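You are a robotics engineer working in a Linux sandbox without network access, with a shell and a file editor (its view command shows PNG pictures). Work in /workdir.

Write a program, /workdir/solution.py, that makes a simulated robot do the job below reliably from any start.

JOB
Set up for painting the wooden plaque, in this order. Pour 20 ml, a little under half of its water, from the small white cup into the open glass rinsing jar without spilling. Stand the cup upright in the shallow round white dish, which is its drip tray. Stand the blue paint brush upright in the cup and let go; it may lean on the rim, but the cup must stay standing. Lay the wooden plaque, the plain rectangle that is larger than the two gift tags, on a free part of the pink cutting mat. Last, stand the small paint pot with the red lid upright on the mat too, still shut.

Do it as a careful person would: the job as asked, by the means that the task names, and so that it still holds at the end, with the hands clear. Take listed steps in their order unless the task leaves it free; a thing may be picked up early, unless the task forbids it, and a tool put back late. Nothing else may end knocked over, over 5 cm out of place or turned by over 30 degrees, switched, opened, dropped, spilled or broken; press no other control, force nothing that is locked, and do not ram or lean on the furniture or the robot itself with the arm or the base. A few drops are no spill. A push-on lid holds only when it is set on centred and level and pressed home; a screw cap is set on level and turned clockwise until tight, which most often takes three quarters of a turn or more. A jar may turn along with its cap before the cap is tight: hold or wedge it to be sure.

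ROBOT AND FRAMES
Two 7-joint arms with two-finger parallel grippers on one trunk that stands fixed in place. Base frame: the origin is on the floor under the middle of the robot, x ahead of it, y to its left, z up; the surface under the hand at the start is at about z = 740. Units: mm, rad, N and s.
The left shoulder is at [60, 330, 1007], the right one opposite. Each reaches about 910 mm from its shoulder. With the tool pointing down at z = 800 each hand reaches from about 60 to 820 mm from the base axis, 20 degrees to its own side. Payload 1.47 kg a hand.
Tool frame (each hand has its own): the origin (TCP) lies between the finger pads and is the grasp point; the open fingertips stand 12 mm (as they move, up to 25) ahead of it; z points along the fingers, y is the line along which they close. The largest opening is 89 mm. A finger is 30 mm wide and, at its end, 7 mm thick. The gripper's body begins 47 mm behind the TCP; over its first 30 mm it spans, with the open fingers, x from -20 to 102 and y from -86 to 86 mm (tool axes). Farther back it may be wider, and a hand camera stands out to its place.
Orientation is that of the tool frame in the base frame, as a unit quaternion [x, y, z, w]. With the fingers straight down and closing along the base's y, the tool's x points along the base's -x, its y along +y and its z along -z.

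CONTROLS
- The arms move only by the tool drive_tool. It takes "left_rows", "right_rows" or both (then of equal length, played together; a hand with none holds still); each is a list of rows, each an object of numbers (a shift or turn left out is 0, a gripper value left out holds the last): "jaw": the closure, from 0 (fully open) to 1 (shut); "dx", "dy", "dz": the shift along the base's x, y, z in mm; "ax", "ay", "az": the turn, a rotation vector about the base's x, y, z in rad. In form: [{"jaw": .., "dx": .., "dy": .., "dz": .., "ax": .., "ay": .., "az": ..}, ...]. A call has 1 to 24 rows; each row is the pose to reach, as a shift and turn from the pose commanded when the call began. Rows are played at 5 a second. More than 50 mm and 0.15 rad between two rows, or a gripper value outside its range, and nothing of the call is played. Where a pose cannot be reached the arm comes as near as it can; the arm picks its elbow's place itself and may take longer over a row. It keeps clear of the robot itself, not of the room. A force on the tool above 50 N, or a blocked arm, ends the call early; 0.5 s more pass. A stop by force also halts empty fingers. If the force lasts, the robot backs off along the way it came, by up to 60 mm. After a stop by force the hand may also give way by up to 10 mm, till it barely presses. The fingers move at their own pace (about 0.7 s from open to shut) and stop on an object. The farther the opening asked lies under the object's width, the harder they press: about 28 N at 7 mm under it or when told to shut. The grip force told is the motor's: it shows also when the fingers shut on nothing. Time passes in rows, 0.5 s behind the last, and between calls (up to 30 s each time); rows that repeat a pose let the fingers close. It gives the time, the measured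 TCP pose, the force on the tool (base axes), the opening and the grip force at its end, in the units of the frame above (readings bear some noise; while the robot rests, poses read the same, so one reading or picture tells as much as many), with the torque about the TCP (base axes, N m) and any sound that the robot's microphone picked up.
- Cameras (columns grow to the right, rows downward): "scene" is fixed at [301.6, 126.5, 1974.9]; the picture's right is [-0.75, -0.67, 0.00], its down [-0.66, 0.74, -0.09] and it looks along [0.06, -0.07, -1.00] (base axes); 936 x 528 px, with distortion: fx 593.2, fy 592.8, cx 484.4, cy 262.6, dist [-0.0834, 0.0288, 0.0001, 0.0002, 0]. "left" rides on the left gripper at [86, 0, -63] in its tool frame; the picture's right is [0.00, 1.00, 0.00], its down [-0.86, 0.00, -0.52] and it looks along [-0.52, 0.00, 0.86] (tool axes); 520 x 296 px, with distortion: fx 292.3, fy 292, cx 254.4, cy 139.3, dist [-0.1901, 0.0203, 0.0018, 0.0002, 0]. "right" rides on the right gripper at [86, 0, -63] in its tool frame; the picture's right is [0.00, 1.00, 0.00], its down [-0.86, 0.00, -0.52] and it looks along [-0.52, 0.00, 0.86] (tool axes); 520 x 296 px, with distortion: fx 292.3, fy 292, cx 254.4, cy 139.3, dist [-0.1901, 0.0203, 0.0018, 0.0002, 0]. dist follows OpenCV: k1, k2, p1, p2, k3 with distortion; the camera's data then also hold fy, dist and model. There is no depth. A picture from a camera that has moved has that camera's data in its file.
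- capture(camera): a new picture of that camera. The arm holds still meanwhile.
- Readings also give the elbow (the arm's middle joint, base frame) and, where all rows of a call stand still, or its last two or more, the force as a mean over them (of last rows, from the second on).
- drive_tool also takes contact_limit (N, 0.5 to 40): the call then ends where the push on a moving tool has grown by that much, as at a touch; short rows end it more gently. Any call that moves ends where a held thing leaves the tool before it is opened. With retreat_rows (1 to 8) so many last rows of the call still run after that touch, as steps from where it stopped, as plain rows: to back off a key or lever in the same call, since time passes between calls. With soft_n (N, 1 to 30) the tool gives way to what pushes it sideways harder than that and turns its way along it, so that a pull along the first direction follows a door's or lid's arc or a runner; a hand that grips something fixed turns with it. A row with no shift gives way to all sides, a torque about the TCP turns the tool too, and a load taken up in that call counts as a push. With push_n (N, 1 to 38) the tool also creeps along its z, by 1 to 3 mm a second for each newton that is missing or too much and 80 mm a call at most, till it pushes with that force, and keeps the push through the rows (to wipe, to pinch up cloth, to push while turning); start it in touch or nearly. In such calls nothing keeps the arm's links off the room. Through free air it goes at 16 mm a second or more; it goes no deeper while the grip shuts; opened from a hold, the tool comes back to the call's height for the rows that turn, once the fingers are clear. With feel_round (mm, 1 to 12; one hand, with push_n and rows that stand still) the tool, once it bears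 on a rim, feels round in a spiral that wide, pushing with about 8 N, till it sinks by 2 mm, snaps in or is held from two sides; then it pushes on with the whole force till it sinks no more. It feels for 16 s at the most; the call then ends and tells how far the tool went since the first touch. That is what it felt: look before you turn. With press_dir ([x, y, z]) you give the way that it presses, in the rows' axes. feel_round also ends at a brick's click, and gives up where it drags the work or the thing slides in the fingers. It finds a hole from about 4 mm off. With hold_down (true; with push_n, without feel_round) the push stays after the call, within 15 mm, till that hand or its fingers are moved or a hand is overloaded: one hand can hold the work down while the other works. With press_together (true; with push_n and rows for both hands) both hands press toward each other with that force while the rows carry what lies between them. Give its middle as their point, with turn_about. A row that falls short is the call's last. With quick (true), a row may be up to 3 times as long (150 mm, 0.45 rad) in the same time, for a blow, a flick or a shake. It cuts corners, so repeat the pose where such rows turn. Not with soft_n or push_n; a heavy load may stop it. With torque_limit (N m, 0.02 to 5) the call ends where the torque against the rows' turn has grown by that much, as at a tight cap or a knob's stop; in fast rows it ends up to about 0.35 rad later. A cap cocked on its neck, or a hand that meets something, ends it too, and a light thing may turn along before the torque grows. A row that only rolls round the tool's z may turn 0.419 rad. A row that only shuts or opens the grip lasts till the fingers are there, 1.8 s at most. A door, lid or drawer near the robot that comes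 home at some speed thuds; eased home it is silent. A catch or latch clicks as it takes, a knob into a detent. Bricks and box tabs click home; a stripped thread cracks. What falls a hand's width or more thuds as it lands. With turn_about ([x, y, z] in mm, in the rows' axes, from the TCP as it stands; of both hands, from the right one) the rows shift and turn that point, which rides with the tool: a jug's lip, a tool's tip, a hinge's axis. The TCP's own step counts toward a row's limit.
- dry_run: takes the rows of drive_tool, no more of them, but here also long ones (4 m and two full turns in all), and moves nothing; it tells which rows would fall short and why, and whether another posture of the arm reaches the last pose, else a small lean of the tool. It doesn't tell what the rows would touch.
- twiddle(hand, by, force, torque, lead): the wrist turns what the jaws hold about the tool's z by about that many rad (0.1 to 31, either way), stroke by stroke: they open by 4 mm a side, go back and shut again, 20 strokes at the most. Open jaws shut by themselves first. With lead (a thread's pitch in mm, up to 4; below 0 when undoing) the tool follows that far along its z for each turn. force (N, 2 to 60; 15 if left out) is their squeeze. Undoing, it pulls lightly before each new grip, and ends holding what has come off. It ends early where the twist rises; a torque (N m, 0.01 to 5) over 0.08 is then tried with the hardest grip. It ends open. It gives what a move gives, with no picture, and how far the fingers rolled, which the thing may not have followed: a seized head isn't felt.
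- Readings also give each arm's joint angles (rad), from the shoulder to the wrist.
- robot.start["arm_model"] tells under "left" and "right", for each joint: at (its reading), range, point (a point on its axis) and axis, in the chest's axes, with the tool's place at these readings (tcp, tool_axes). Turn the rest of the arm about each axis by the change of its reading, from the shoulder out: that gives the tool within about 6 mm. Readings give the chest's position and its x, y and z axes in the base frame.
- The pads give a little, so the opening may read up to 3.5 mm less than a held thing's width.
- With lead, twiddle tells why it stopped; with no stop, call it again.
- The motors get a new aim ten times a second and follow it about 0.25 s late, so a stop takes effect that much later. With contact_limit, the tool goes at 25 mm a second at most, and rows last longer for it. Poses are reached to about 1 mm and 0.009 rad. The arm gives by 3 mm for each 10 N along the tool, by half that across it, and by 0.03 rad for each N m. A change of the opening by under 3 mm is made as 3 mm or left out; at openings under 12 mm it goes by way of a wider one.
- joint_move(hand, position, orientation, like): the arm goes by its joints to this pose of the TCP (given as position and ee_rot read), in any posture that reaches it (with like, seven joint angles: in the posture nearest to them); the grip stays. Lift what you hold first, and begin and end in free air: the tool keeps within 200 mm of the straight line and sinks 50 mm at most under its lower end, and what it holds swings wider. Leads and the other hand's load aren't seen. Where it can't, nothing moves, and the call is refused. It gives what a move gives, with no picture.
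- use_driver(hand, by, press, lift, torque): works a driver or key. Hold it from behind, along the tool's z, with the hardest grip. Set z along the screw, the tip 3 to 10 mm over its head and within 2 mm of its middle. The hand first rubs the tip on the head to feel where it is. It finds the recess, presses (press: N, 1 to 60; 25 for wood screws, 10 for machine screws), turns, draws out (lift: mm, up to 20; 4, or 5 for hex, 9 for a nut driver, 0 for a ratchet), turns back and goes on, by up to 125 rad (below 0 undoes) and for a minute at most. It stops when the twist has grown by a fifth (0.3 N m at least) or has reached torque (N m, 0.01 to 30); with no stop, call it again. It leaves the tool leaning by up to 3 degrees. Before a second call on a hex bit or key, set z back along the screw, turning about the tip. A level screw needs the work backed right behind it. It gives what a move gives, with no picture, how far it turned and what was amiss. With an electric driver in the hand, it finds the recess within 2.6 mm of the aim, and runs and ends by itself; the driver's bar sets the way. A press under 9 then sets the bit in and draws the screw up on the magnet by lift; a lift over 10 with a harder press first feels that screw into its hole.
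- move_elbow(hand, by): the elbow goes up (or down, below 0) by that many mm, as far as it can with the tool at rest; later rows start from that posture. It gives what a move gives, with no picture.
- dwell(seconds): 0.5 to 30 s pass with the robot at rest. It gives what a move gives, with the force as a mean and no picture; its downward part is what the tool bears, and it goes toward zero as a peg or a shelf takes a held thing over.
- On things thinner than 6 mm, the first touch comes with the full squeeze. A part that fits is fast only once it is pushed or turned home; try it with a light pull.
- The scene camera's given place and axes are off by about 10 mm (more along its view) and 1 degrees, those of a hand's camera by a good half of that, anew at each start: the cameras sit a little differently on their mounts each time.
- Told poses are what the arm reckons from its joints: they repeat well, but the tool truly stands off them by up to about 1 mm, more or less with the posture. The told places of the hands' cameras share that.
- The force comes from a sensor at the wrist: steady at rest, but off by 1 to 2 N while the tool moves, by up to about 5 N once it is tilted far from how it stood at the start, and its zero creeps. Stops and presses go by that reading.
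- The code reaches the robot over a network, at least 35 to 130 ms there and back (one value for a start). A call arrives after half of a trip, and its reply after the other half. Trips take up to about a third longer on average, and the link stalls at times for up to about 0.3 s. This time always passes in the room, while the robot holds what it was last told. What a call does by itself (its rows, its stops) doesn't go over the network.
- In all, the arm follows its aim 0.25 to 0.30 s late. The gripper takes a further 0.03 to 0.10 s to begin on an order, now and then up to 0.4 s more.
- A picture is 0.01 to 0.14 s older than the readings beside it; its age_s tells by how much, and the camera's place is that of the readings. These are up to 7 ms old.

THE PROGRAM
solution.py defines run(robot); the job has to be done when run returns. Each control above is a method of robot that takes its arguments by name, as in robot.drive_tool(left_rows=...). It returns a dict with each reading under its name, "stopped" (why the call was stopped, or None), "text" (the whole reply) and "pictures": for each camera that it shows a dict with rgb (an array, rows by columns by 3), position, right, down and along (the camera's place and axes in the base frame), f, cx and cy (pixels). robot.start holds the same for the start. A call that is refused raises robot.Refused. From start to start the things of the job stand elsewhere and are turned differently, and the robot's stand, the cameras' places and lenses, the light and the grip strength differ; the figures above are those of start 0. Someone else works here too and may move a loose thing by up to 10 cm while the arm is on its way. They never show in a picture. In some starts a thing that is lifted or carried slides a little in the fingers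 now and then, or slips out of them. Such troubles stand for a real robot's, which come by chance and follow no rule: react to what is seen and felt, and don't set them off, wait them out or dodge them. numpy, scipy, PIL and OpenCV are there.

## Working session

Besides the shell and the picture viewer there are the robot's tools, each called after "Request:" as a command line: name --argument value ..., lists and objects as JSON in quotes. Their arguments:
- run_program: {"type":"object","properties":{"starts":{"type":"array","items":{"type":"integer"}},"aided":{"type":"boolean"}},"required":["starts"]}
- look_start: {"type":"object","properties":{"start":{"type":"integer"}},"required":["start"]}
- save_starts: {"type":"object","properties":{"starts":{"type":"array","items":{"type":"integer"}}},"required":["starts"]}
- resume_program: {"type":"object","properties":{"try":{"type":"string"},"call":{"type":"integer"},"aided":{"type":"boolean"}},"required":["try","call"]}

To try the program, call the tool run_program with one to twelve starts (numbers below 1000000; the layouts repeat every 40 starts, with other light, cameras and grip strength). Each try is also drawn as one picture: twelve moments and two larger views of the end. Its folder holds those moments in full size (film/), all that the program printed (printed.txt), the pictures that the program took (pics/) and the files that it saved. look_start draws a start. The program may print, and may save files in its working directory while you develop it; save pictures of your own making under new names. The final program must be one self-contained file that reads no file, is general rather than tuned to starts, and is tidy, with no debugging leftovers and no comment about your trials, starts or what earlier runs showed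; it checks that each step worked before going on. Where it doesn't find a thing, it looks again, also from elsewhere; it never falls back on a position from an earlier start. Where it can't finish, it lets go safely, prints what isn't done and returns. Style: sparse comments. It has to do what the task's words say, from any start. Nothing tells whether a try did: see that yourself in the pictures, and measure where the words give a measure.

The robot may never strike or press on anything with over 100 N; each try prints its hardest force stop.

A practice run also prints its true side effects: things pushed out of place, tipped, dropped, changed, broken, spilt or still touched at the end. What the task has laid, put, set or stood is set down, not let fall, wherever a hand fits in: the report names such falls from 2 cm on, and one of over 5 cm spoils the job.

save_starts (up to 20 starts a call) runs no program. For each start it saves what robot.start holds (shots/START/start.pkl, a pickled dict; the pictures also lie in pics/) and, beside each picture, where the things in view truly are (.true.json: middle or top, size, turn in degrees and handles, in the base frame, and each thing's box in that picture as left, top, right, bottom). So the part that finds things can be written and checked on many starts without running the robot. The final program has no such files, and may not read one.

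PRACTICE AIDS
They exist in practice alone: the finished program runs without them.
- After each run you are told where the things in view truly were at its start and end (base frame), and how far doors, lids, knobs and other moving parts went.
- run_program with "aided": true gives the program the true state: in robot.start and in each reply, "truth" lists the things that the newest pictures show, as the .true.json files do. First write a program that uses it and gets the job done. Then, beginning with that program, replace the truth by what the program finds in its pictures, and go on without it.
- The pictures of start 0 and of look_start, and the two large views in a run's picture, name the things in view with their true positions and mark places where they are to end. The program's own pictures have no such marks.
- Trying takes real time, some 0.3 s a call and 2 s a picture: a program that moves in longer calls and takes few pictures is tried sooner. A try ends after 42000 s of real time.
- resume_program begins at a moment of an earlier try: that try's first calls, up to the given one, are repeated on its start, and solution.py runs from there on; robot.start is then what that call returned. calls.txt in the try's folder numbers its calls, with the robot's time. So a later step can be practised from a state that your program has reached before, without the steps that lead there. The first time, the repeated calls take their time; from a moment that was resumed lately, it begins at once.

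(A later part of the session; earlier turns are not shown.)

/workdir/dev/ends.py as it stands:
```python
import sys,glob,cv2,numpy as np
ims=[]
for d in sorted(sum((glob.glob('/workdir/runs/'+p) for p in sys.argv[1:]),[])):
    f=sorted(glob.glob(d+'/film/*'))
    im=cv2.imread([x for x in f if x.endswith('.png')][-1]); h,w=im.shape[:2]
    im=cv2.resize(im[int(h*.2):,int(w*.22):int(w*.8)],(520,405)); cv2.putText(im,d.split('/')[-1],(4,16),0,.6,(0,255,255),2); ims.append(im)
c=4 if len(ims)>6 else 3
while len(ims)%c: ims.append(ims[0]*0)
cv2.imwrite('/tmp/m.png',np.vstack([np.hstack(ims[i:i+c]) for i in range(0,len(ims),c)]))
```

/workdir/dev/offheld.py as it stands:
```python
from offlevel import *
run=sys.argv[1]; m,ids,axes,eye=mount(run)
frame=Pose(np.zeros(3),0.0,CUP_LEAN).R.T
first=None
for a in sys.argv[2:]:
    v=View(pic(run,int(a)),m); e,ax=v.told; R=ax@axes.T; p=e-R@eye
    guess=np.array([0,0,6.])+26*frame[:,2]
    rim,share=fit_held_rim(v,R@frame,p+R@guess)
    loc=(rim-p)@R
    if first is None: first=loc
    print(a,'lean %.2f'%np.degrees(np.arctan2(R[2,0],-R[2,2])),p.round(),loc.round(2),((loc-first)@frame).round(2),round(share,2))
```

Request:
run_program --starts '[2025,2065,2003,2007,2012,2017,2022,2031,2035,2039]'

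```text
start 2025: the program ran to its end; ended at 296 s after 218 calls; force stops 0; side effects: none; picture: runs/045_start2025/film.png
truly, at the start (base frame, mm): cup of clean water middle [403.0, -409.0, 770.0], turned 106.0 degrees; rinsing jar middle [420.0, -51.0, 782.0], turned -46.0 degrees; bead dish middle [507.0, -199.0, 752.0], turned -24.0 degrees; paint brush middle [478.0, 182.0, 745.0], turned 69.0 degrees; water cup top [403.0, -409.0, 744.0], turned 106.0 degrees; wooden plaque middle [412.0, 356.0, 743.0], turned 79.0 degrees; pink cutting mat top [850.0, 300.0, 742.0], turned -90.0 degrees; paint pot middle [610.0, 0.0, 760.0], turned -90.0 degrees; paint pot lid middle [610.0, 0.0, 776.0], turned -90.0 degrees
truly, at the end (base frame, mm): cup of clean water middle [506.0, -199.0, 778.0], turned 90.0 degrees; rinsing jar middle [420.0, -51.0, 782.0], turned -46.0 degrees; bead dish middle [507.0, -199.0, 752.0], turned -24.0 degrees; paint brush middle [519.0, -221.0, 836.0], turned 121.0 degrees; water cup top [506.0, -199.0, 752.0], turned 90.0 degrees; wooden plaque middle [771.0, 140.0, 745.0], turned -180.0 degrees; pink cutting mat top [850.0, 300.0, 742.0], turned -90.0 degrees; paint pot middle [733.0, 369.0, 762.0], turned -103.0 degrees
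truly, parts that move: punch drawer slides from 0 (shut) to 92 (open) mm: 0 at the start, 0 to 0 on the way, 0 at the end; corner rounder button slides from 0 (shut) to 8 (open) mm: -0 at the start, -0 to -0 on the way, -0 at the end
Done; about 20.4 ml poured.

start 2065: the program ran to its end; ended at 379 s after 282 calls; force stops 0; side effects: none; picture: runs/045_start2065/film.png
truly, at the start (base frame, mm): cup of clean water middle [403.0, -409.0, 770.0], turned 106.0 degrees; rinsing jar middle [420.0, -51.0, 782.0], turned -46.0 degrees; bead dish middle [507.0, -199.0, 752.0], turned -24.0 degrees; paint brush middle [478.0, 182.0, 745.0], turned 69.0 degrees; water cup top [403.0, -409.0, 744.0], turned 106.0 degrees; wooden plaque middle [412.0, 356.0, 743.0], turned 79.0 degrees; pink cutting mat top [850.0, 300.0, 742.0], turned -90.0 degrees; paint pot middle [610.0, 0.0, 760.0], turned -90.0 degrees; paint pot lid middle [610.0, 0.0, 776.0], turned -90.0 degrees
truly, at the end (base frame, mm): cup of clean water middle [506.0, -195.0, 778.0], turned 90.0 degrees; rinsing jar middle [420.0, -51.0, 782.0], turned -46.0 degrees; bead dish middle [507.0, -199.0, 752.0], turned -24.0 degrees; paint brush middle [509.0, -220.0, 835.0], turned 93.0 degrees; water cup top [506.0, -195.0, 752.0], turned 90.0 degrees; wooden plaque middle [792.0, 132.0, 745.0], turned -1.0 degrees; pink cutting mat top [850.0, 300.0, 742.0], turned -90.0 degrees; paint pot middle [735.0, 404.0, 762.0], turned -105.0 degrees
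truly, parts that move: punch drawer slides from 0 (shut) to 92 (open) mm: 0 at the start, 0 to 0 on the way, 0 at the end
Setback: the plaque slipped out of the fingers
Setback: the plaque slipped out of the fingers
Done; about 20.5 ml poured.

start 2003: the program ran to its end; ended at 292 s after 216 calls; force stops 0; side effects: none; picture: runs/045_start2003/film.png
truly, at the start (base frame, mm): cup of clean water middle [445.0, -368.0, 770.0], turned 177.0 degrees; rinsing jar middle [321.0, -161.0, 782.0], turned 167.0 degrees; bead dish middle [323.0, -351.0, 752.0], turned -139.0 degrees; paint brush middle [289.0, 7.0, 745.0], turned 93.0 degrees; water cup top [445.0, -368.0, 744.0], turned 177.0 degrees; wooden plaque middle [369.0, 289.0, 743.0], turned -41.0 degrees; pink cutting mat top [700.0, 250.0, 742.0], turned -90.0 degrees; paint pot middle [460.0, -50.0, 760.0], turned -90.0 degrees; paint pot lid middle [460.0, -50.0, 776.0], turned -90.0 degrees; paper strip middle [600.0, -14.0, 740.0], its own corners [[502.0, 22.0, 740.0], [695.0, -60.0, 740.0], [699.0, -51.0, 740.0], [506.0, 31.0, 740.0]], 100% lying open
truly, at the end (base frame, mm): cup of clean water middle [322.0, -352.0, 778.0], turned 163.0 degrees; rinsing jar middle [321.0, -161.0, 782.0], turned 167.0 degrees; bead dish middle [323.0, -351.0, 752.0], turned -139.0 degrees; paint brush middle [322.0, -377.0, 836.0], turned 92.0 degrees; wooden plaque middle [619.0, 88.0, 745.0], turned 0.0 degrees; pink cutting mat top [700.0, 250.0, 742.0], turned -90.0 degrees
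truly, parts that move: corner rounder button slides from 0 (shut) to 8 (open) mm: -0 at the start, -0 to -0 on the way, -0 at the end
Done; about 21.0 ml poured.

start 2007: the program ran to its end; ended at 280 s after 216 calls; force stops 0; side effects: none; picture: runs/045_start2007/film.png
truly, at the start (base frame, mm): cup of clean water middle [443.0, -328.0, 770.0], turned 48.0 degrees; rinsing jar middle [291.0, -105.0, 782.0], turned -13.0 degrees; bead dish middle [479.0, -164.0, 752.0], turned 2.0 degrees; paint brush middle [359.0, 190.0, 745.0], turned 43.0 degrees; water cup top [443.0, -328.0, 744.0], turned 48.0 degrees; wooden plaque middle [425.0, 391.0, 743.0], turned -24.0 degrees; pink cutting mat top [700.0, 300.0, 742.0], turned -90.0 degrees; paint pot middle [460.0, 0.0, 760.0], turned -90.0 degrees; paint pot lid middle [460.0, 0.0, 776.0], turned -90.0 degrees; paper strip middle [600.0, 36.0, 740.0], its own corners [[502.0, 72.0, 740.0], [695.0, -10.0, 740.0], [699.0, -1.0, 740.0], [506.0, 81.0, 740.0]], 100% lying open; wooden gift tag middle [565.0, -200.0, 741.0], turned -96.0 degrees; wooden gift tag middle [560.0, -295.0, 741.0], turned -85.0 degrees; paper folding stick middle [585.0, -75.0, 743.0], turned -4.0 degrees
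truly, at the end (base frame, mm): cup of clean water middle [479.0, -164.0, 778.0], turned 49.0 degrees; rinsing jar middle [291.0, -105.0, 782.0], turned -13.0 degrees; bead dish middle [479.0, -164.0, 752.0], turned 2.0 degrees; paint brush middle [479.0, -189.0, 836.0], turned 89.0 degrees; water cup top [479.0, -164.0, 752.0], turned 49.0 degrees; wooden plaque middle [619.0, 140.0, 745.0], turned 0.0 degrees; pink cutting mat top [700.0, 300.0, 742.0], turned -90.0 degrees
truly, parts that move: embosser upper die slides from 0 (shut) to 4 (open) mm: -0 at the start, -0 to -0 on the way, -0 at the end; punch drawer slides from 0 (shut) to 92 (open) mm: 0 at the start, 0 to 0 on the way, 0 at the end; corner rounder button slides from 0 (shut) to 8 (open) mm: -0 at the start, -0 to -0 on the way, -0 at the end; circle punch ram slides from 0 (shut) to 4 (open) mm: -0 at the start, -0 to -0 on the way, -0 at the end
Done; about 20.7 ml poured.

start 2012: the program ran to its end; ended at 285 s after 217 calls; force stops 0; side effects: none; picture: runs/045_start2012/film.png
truly, at the start (base frame, mm): cup of clean water middle [375.0, -156.0, 770.0], turned 35.0 degrees; rinsing jar middle [376.0, 101.0, 782.0], turned 26.0 degrees; bead dish middle [397.0, -401.0, 752.0], turned 89.0 degrees; paint brush middle [232.0, -41.0, 745.0], turned 83.0 degrees; water cup top [375.0, -156.0, 744.0], turned 35.0 degrees; wooden plaque middle [385.0, 380.0, 743.0], turned 100.0 degrees; pink cutting mat top [650.0, 300.0, 742.0], turned -90.0 degrees; paint pot middle [410.0, 0.0, 760.0], turned -90.0 degrees; paint pot lid middle [410.0, 0.0, 776.0], turned -90.0 degrees; wooden gift tag middle [515.0, -200.0, 741.0], turned -96.0 degrees; paper folding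 stick middle [535.0, -75.0, 743.0], turned -4.0 degrees
truly, at the end (base frame, mm): cup of clean water middle [397.0, -402.0, 778.0], turned -10.0 degrees; rinsing jar middle [376.0, 101.0, 782.0], turned 26.0 degrees; bead dish middle [397.0, -401.0, 752.0], turned 89.0 degrees; paint brush middle [397.0, -428.0, 835.0], turned 89.0 degrees; wooden plaque middle [567.0, 140.0, 745.0], turned -180.0 degrees; pink cutting mat top [650.0, 300.0, 742.0], turned -90.0 degrees; paint pot middle [534.0, 413.0, 762.0], turned -91.0 degrees; paint pot lid middle [534.0, 413.0, 778.0], turned -91.0 degrees; perforated card middle [545.0, 735.0, 742.0], its own corners [[467.0, 832.0, 740.0], [474.0, 633.0, 740.0], [623.0, 638.0, 740.0], [616.0, 837.0, 740.0]], 100% lying open
truly, parts that move: punch drawer slides from 0 (shut) to 92 (open) mm: 0 at the start, 0 to 0 on the way, 0 at the end; corner rounder button slides from 0 (shut) to 8 (open) mm: -0 at the start, -0 to -0 on the way, -0 at the end; circle punch ram slides from 0 (shut) to 4 (open) mm: -0 at the start, -0 to -0 on the way, -0 at the end
Done; about 19.8 ml poured.

start 2017: the program ran to its end; ended at 288 s after 218 calls; force stops 0; side effects: none; picture: runs/045_start2017/film.png
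truly, at the start (base frame, mm): cup of clean water middle [279.0, -331.0, 770.0], turned -140.0 degrees; rinsing jar middle [269.0, -41.0, 782.0], turned -111.0 degrees; bead dish middle [397.0, -84.0, 752.0], turned 99.0 degrees; paint brush middle [299.0, 118.0, 745.0], turned -25.0 degrees; water cup top [279.0, -331.0, 744.0], turned -140.0 degrees; wooden plaque middle [294.0, 346.0, 743.0], turned 66.0 degrees; pink cutting mat top [700.0, 350.0, 742.0], turned -90.0 degrees; paint pot middle [460.0, 50.0, 760.0], turned -90.0 degrees; paint pot lid middle [460.0, 50.0, 776.0], turned -90.0 degrees; paper strip middle [600.0, 86.0, 740.0], its own corners [[502.0, 122.0, 740.0], [695.0, 40.0, 740.0], [699.0, 49.0, 740.0], [506.0, 131.0, 740.0]], 100% lying open; paper folding stick middle [585.0, -25.0, 743.0], turned -4.0 degrees; wooden gift tag middle [565.0, -150.0, 741.0], turned -96.0 degrees; glue stick cap middle [705.0, -15.0, 816.0], turned -90.0 degrees; wooden gift tag middle [560.0, -245.0, 741.0], turned -85.0 degrees; perforated card middle [693.0, 346.0, 744.0], its own corners [[622.0, 449.0, 742.0], [614.0, 250.0, 742.0], [764.0, 244.0, 742.0], [772.0, 443.0, 742.0]], 100% lying open
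truly, at the end (base frame, mm): cup of clean water middle [396.0, -84.0, 778.0], turned -155.0 degrees; rinsing jar middle [269.0, -41.0, 782.0], turned -111.0 degrees; bead dish middle [397.0, -84.0, 752.0], turned 99.0 degrees; paint brush middle [372.0, -75.0, 836.0], turned -14.0 degrees; water cup top [396.0, -84.0, 752.0], turned -155.0 degrees; wooden plaque middle [616.0, 192.0, 745.0], turned 180.0 degrees; pink cutting mat top [700.0, 350.0, 742.0], turned -90.0 degrees; paint pot middle [586.0, 468.0, 762.0], turned -101.0 degrees; paint pot lid middle [586.0, 468.0, 778.0], turned -101.0 degrees
truly, parts that move: punch drawer slides from 0 (shut) to 92 (open) mm: 0 at the start, 0 to 0 on the way, 0 at the end
Done; about 21.3 ml poured.

start 2022: the program ran to its end; ended at 410 s after 327 calls; force stops 0; side effects: none; picture: runs/045_start2022/film.png
truly, at the start (base frame, mm): cup of clean water middle [210.0, -472.0, 770.0], turned -91.0 degrees; rinsing jar middle [259.0, 26.0, 782.0], turned -1.0 degrees; bead dish middle [424.0, -343.0, 752.0], turned 92.0 degrees; paint brush middle [278.0, -80.0, 745.0], turned 170.0 degrees; water cup top [210.0, -472.0, 744.0], turned -91.0 degrees; wooden plaque middle [343.0, 373.0, 743.0], turned 64.0 degrees; pink cutting mat top [650.0, 250.0, 742.0], turned -90.0 degrees; paint pot middle [410.0, -50.0, 760.0], turned -90.0 degrees; paint pot lid middle [410.0, -50.0, 776.0], turned -90.0 degrees; wooden gift tag middle [515.0, -250.0, 741.0], turned -96.0 degrees; paper strip middle [550.0, -14.0, 740.0], its own corners [[452.0, 22.0, 740.0], [645.0, -60.0, 740.0], [649.0, -51.0, 740.0], [456.0, 31.0, 740.0]], 100% lying open; wooden gift tag middle [510.0, -345.0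, 741.0], turned -85.0 degrees; glue stick cap middle [655.0, -115.0, 816.0], turned -90.0 degrees; paper folding stick middle [535.0, -125.0, 743.0], turned -4.0 degrees; glue stick middle [655.0, -115.0, 778.0], turned -90.0 degrees
truly, at the end (base frame, mm): cup of clean water middle [425.0, -344.0, 778.0], turned -60.0 degrees; rinsing jar middle [259.0, 26.0, 782.0], turned -1.0 degrees; bead dish middle [424.0, -343.0, 752.0], turned 92.0 degrees; paint brush middle [444.0, -361.0, 836.0], turned 134.0 degrees; water cup top [425.0, -344.0, 752.0], turned -60.0 degrees; wooden plaque middle [569.0, 86.0, 745.0], turned 180.0 degrees; pink cutting mat top [650.0, 250.0, 742.0], turned -90.0 degrees; paint pot middle [538.0, 367.0, 762.0], turned -111.0 degrees; perforated card middle [545.0, 685.0, 742.0], its own corners [[467.0, 782.0, 740.0], [474.0, 582.0, 740.0], [624.0, 588.0, 740.0], [617.0, 787.0, 740.0]], 100% lying open; paint pot lid middle [538.0, 367.0, 778.0], turned -111.0 degrees; wooden gift tag middle [510.0, -345.0, 741.0], turned -85.0 degrees
truly, parts that move: punch drawer slides from 0 (shut) to 92 (open) mm: 0 at the start, 0 to 0 on the way, 0 at the end
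Setback: the cup shifted in the fingers
Setback: the cup shifted in the fingers
Setback: the cup slipped out of the fingers
Done; about 22.6 ml poured.

start 2031: the program ran to its end; ended at 287 s after 219 calls; force stops 0; side effects: none; picture: runs/045_start2031/film.png
truly, at the start (base frame, mm): cup of clean water middle [361.0, -230.0, 770.0], turned -168.0 degrees; rinsing jar middle [273.0, -258.0, 782.0], turned 136.0 degrees; bead dish middle [295.0, -382.0, 752.0], turned -175.0 degrees; paint brush middle [292.0, 151.0, 745.0], turned -151.0 degrees; water cup top [361.0, -230.0, 744.0], turned -168.0 degrees; wooden plaque middle [311.0, 46.0, 743.0], turned -8.0 degrees; pink cutting mat top [700.0, 250.0, 742.0], turned -90.0 degrees; paint pot middle [460.0, -50.0, 760.0], turned -90.0 degrees; paint pot lid middle [460.0, -50.0, 776.0], turned -90.0 degrees; wooden gift tag middle [565.0, -250.0, 741.0], turned -96.0 degrees; wooden gift tag middle [560.0, -345.0, 741.0], turned -85.0 degrees; paper folding stick middle [585.0, -125.0, 743.0], turned -4.0 degrees; paper strip middle [600.0, -14.0, 740.0], its own corners [[502.0, 22.0, 740.0], [695.0, -60.0, 740.0], [699.0, -51.0, 740.0], [506.0, 31.0, 740.0]], 100% lying open
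truly, at the end (base frame, mm): cup of clean water middle [294.0, -384.0, 778.0], turned 116.0 degrees; rinsing jar middle [273.0, -258.0, 782.0], turned 136.0 degrees; bead dish middle [295.0, -382.0, 752.0], turned -175.0 degrees; paint brush middle [276.0, -402.0, 836.0], turned 46.0 degrees; water cup top [294.0, -384.0, 752.0], turned 116.0 degrees; wooden plaque middle [617.0, 87.0, 745.0], turned 0.0 degrees; pink cutting mat top [700.0, 250.0, 742.0], turned -90.0 degrees; paint pot middle [718.0, 92.0, 762.0], turned -50.0 degrees
truly, parts that move: corner rounder button slides from 0 (shut) to 8 (open) mm: -0 at the start, -0 to -0 on the way, -0 at the end
Done; about 20.8 ml poured.

start 2035: the program ran to its end; ended at 288 s after 218 calls; force stops 0; side effects: none; picture: runs/045_start2035/film.png
truly, at the start (base frame, mm): cup of clean water middle [415.0, -96.0, 770.0], turned -122.0 degrees; rinsing jar middle [267.0, -91.0, 782.0], turned -128.0 degrees; bead dish middle [358.0, -323.0, 752.0], turned -8.0 degrees; paint brush middle [357.0, 60.0, 745.0], turned -171.0 degrees; water cup top [415.0, -96.0, 744.0], turned -122.0 degrees; wooden plaque middle [371.0, 256.0, 743.0], turned 110.0 degrees; pink cutting mat top [650.0, 300.0, 742.0], turned -90.0 degrees; paint pot middle [410.0, 0.0, 760.0], turned -90.0 degrees; paint pot lid middle [410.0, 0.0, 776.0], turned -90.0 degrees; wooden gift tag middle [515.0, -200.0, 741.0], turned -96.0 degrees; paper folding stick middle [535.0, -75.0, 743.0], turned -4.0 degrees; wooden gift tag middle [510.0, -295.0, 741.0], turned -85.0 degrees; paper strip middle [550.0, 36.0, 740.0], its own corners [[452.0, 72.0, 740.0], [645.0, -10.0, 740.0], [649.0, -1.0,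 740.0], [456.0, 81.0, 740.0]], 100% lying open; glue stick cap middle [655.0, -65.0, 816.0], turned -90.0 degrees
truly, at the end (base frame, mm): cup of clean water middle [358.0, -324.0, 778.0], turned -107.0 degrees; rinsing jar middle [267.0, -91.0, 782.0], turned -127.0 degrees; bead dish middle [358.0, -323.0, 752.0], turned -8.0 degrees; paint brush middle [371.0, -346.0, 836.0], turned 119.0 degrees; wooden plaque middle [570.0, 140.0, 745.0], turned 180.0 degrees; pink cutting mat top [650.0, 300.0, 742.0], turned -90.0 degrees; paint pot middle [537.0, 413.0, 762.0], turned -106.0 degrees; paint pot lid middle [537.0, 413.0, 778.0], turned -106.0 degrees; perforated card middle [545.0, 735.0, 742.0], its own corners [[467.0, 832.0, 740.0], [474.0, 633.0, 740.0], [623.0, 638.0, 740.0], [616.0, 837.0, 740.0]], 100% lying open
truly, parts that move: corner rounder button slides from 0 (shut) to 8 (open) mm: -0 at the start, -0 to -0 on the way, -0 at the end; punch drawer slides from 0 (shut) to 92 (open) mm: 0 at the start, 0 to 0 on the way, 0 at the end; circle punch ram slides from 0 (shut) to 4 (open) mm: -0 at the start, -0 to -0 on the way, -0 at the end
Done; about 20.9 ml poured.

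start 2039: the program ran to its end; ended at 306 s after 216 calls; force stops 0; side effects: none; picture: runs/045_start2039/film.png
truly, at the start (base frame, mm): cup of clean water middle [289.0, -250.0, 770.0], turned 33.0 degrees; rinsing jar middle [280.0, -162.0, 782.0], turned 161.0 degrees; bead dish middle [470.0, -200.0, 752.0], turned -90.0 degrees; paint brush middle [313.0, 0.0, 745.0], turned 2.0 degrees; water cup top [289.0, -250.0, 744.0], turned 33.0 degrees; wooden plaque middle [417.0, 128.0, 743.0], turned -134.0 degrees; pink cutting mat top [700.0, 300.0, 742.0], turned -90.0 degrees; paint pot middle [460.0, 0.0, 760.0], turned -90.0 degrees; paint pot lid middle [460.0, 0.0, 776.0], turned -90.0 degrees; wooden gift tag middle [565.0, -200.0, 741.0], turned -96.0 degrees; wooden gift tag middle [560.0, -295.0, 741.0], turned -85.0 degrees; paper folding stick middle [585.0, -75.0, 743.0], turned -4.0 degrees; paper strip middle [600.0, 36.0, 740.0], its own corners [[502.0, 72.0, 740.0], [695.0, -10.0, 740.0], [699.0, -1.0, 740.0], [506.0, 81.0, 740.0]], 100% lying open; glue stick cap middle [705.0, -65.0, 816.0], turned -90.0 degrees; glue stick middle [705.0, -65.0, 778.0], turned -90.0 degrees; eraser middle [700.0, -140.0, 745.0], turned -22.0 degrees
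truly, at the end (base frame, mm): cup of clean water middle [470.0, -201.0, 778.0], turned 34.0 degrees; rinsing jar middle [280.0, -162.0, 782.0], turned 161.0 degrees; bead dish middle [470.0, -200.0, 752.0], turned -90.0 degrees; paint brush middle [465.0, -226.0, 836.0], turned 75.0 degrees; water cup top [470.0, -201.0, 752.0], turned 34.0 degrees; wooden plaque middle [618.0, 140.0, 745.0], turned 0.0 degrees; pink cutting mat top [700.0, 300.0, 742.0], turned -90.0 degrees
truly, parts that move: corner rounder button slides from 0 (shut) to 8 (open) mm: -0 at the start, -0 to -0 on the way, -0 at the end
Done; about 20.3 ml poured.
```

```bash
cd /workdir && python dev/ends.py '045*'; python - <<'E'
import cv2,glob,numpy as np
f=sorted(glob.glob('/workdir/runs/045_start2022/pics/*_right.png'))[7:]
print(len(f))
ims=[]
for x in f[:48]:
    im=cv2.resize(cv2.imread(x),(260,148),interpolation=cv2.INTER_AREA); cv2.putText(im,x.split('/')[-1][:3],(4,14),0,.5,(0,255,255),2); ims.append(im)
cv2.imwrite('/tmp/z.png',np.vstack([np.hstack(ims[i:i+6]) for i in range(0,48,6)]))
E
```

```text
58
```

View /tmp/m.png

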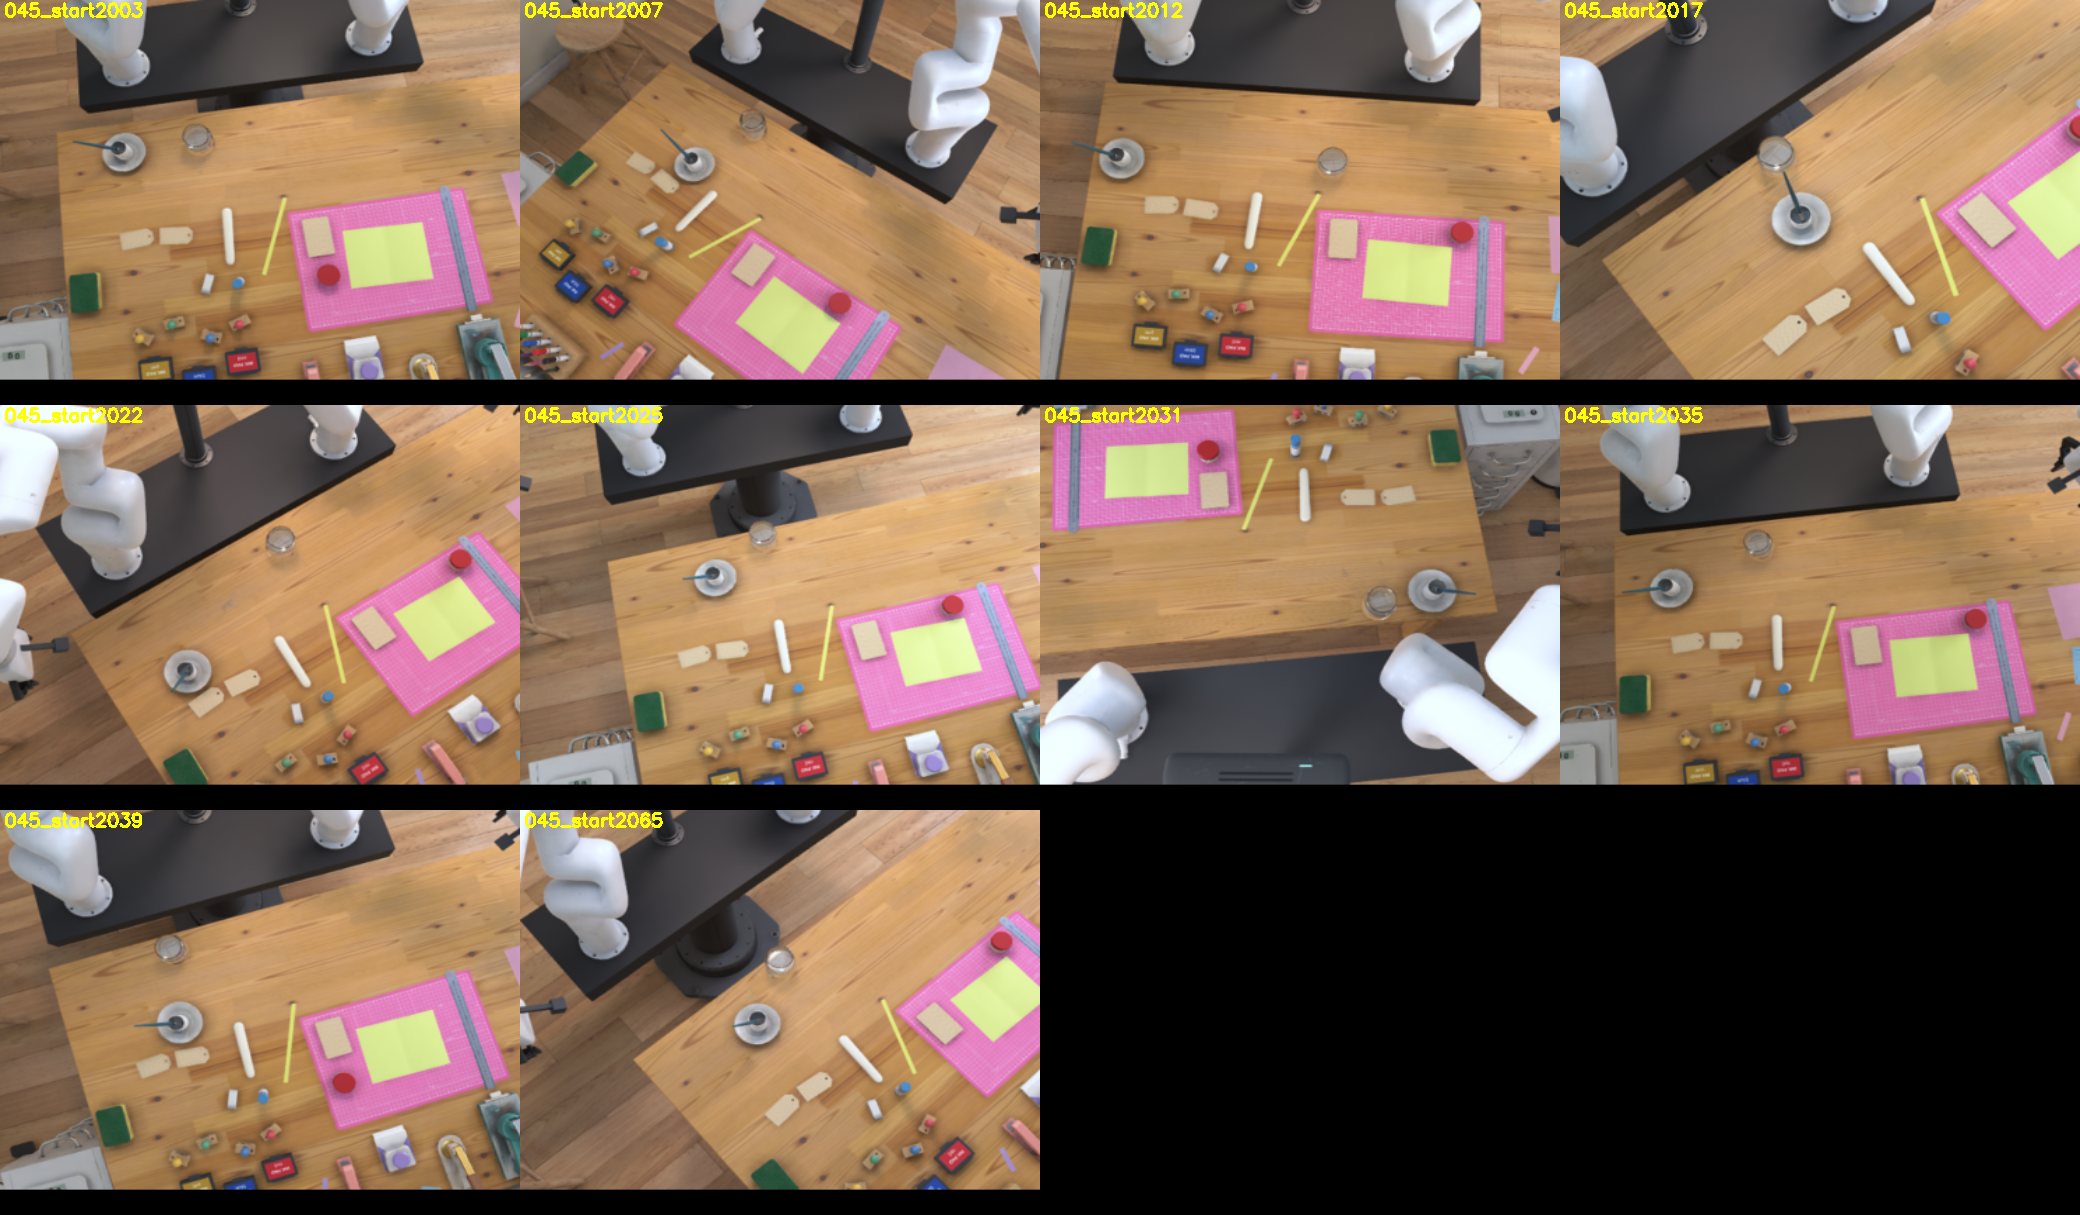

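View /tmp/z.png

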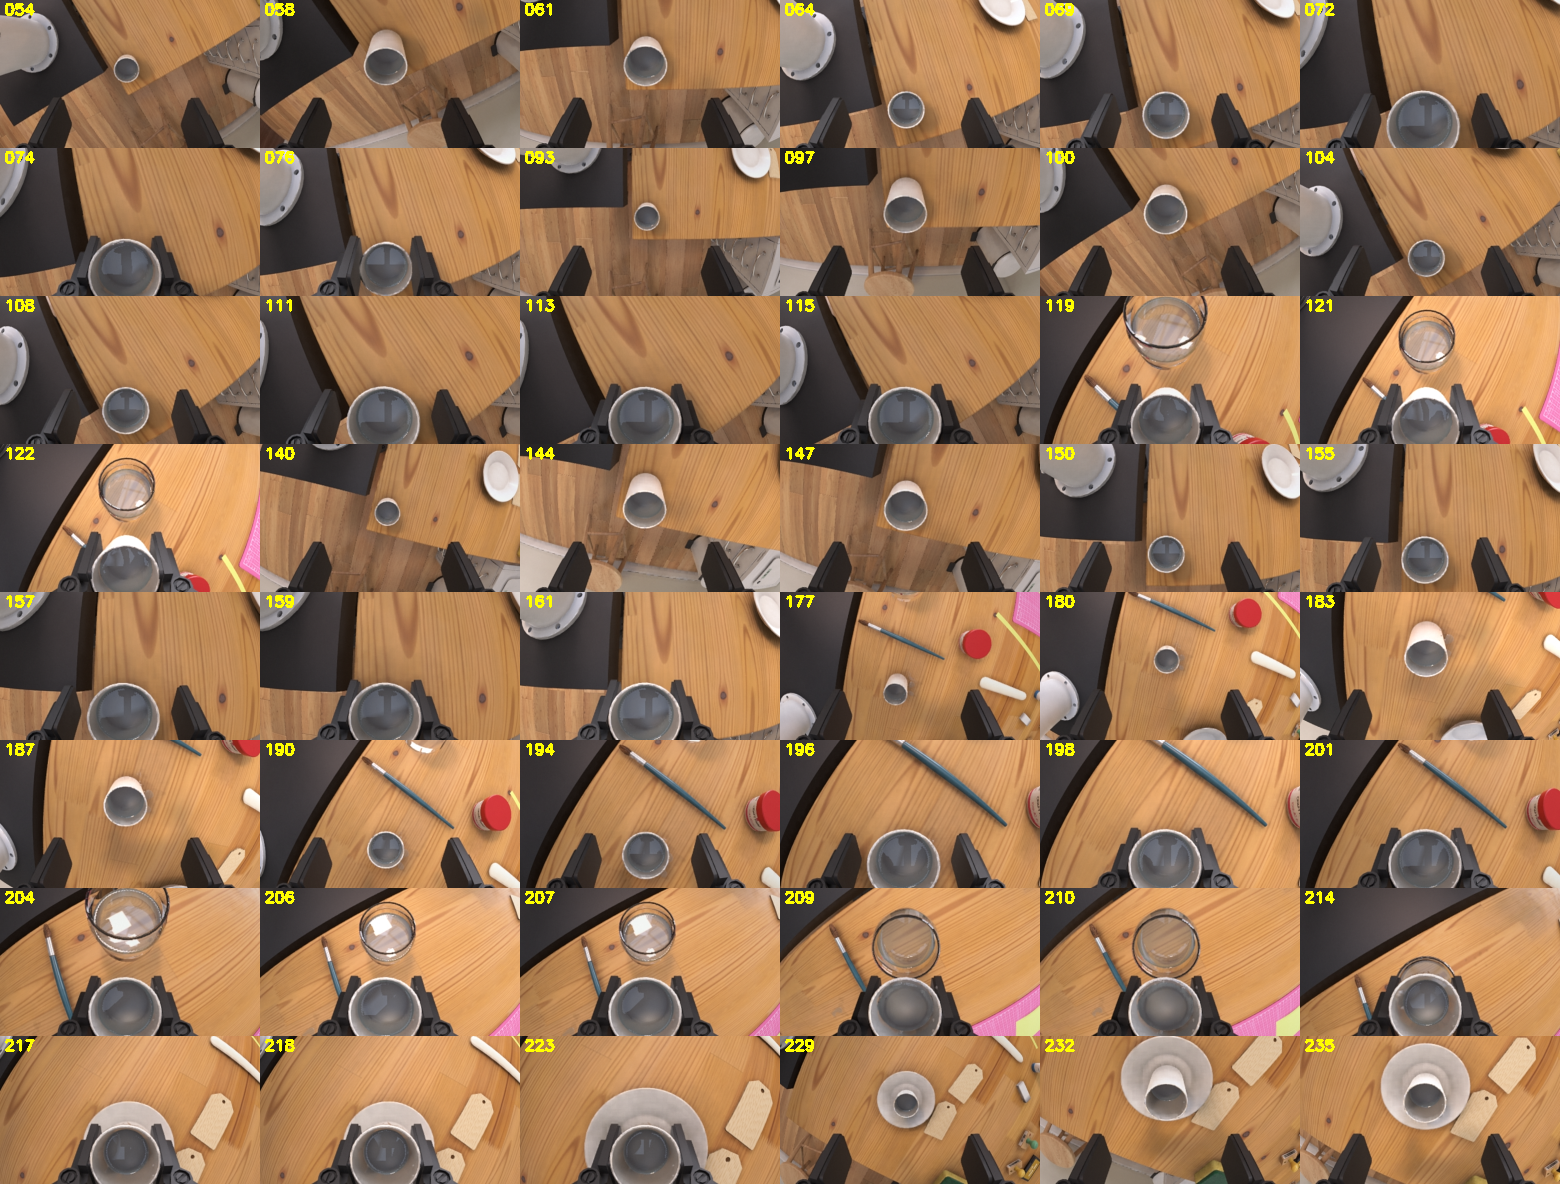

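```bash
cd /workdir/dev && python offlevel.py 045_start2022 58:740 61:740 144:740 147:740 183:740 187:740 232:748 235:748 | grep -v '^   '; python offheld.py 045_start2022 198 201 207 210 214 218; python - <<'E'
import cv2,glob,numpy as np
d='/workdir/runs/045_start2022/'
ims=[cv2.imread(d+f'pics/{i}_right.png') for i in ('210',)]
rest=sorted(glob.glob(d+'pics/*_right.png'))[55:57]
ims+=[cv2.imread(x) for x in rest]
cv2.imwrite('/tmp/z.png',np.hstack(ims))
E
```

```text
[ 2.47038802e+00  2.77483323e+00  1.47906198e+00  3.28680400e-03
 -6.77143988e-03  1.15978706e-03]
58 [ 210.8 -471.6  800. ] 1.0 15.769582313667636
61 [ 211.  -471.4  800. ] 1.0 15.922137775015031
144 [ 211.6 -473.9  800. ] 1.0 15.913896651514628
147 [ 211.6 -473.9  800. ] 1.0 16.044830756190773
183 [ 292.4 -166.4  800. ] 0.99 16.182723296188215
187 [ 292.7 -166.5  800. ] 1.0 15.935646859549554
232 [ 425.2 -343.1  808. ] 0.96 36.843468956645154
235 [ 425.2 -343.3  808. ] 1.0 36.410956780165996
198 lean 39.99 [ 295. -170.  779.] [ 17.86   0.46 -13.55] [0. 0. 0.] 0.7
201 lean 39.97 [ 295. -170.  821.] [ 17.9    0.43 -13.57] [-0.01 -0.02  0.04] 0.69
207 lean 40.03 [331. -16. 878.] [ 17.87   0.47 -13.58] [0.02 0.01 0.03] 0.69
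210 lean 10.08 [285.  11. 877.] [ 17.94   0.51 -13.64] [0.   0.05 0.12] 0.61
214 lean 39.96 [273.  19. 869.] [ 19.34   0.59 -11.96] [-2.16  0.13 -0.27] 0.75
218 lean 42.96 [ 426. -349.  836.] [ 16.57   0.59 -11.53] [-0.31  0.13 -2.38] 0.73
```

View /tmp/z.png

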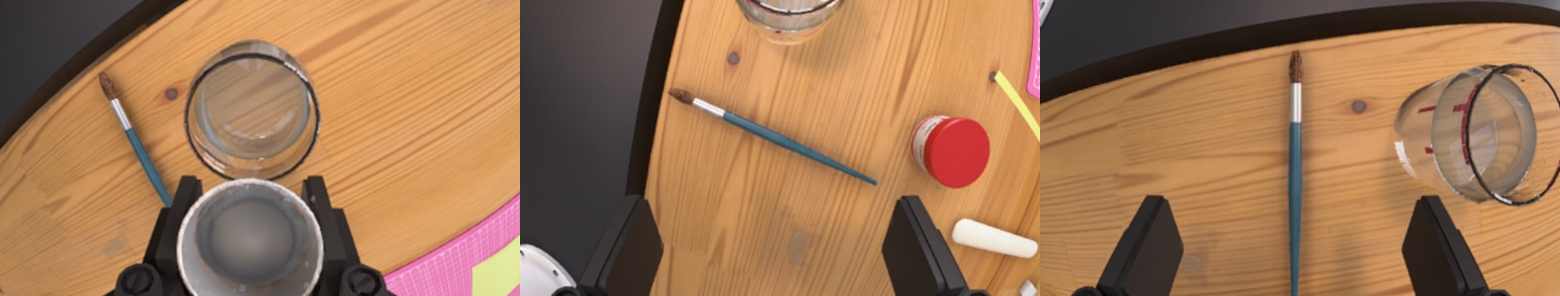

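```bash
cd /workdir && md5sum solution.py runs/045_start2022/solution.py && grep -n "#" solution.py | grep -v -- "-----"
```

```text
8447cfda2b89d1a827ff49bd58949c3e  solution.py
8447cfda2b89d1a827ff49bd58949c3e  runs/045_start2022/solution.py
13:# Sizes in mm.
26:# Survey views: table point (y toward the hand's own side), distance, yaw and lean in degrees.
40:POUR_ROWS = (0, 9, 13, 19)  # Tilting begins, holding begins, righting begins, righting ends.
783:    # Knowing where things are
883:    # Getting about
933:    # Taking and leaving
1052:    # The cup
1166:    # The brush
1261:    # The mat
1280:        # The thing may itself lie on the mat, and what it covers comes free when it is lifted.
1325:    # The whole
```

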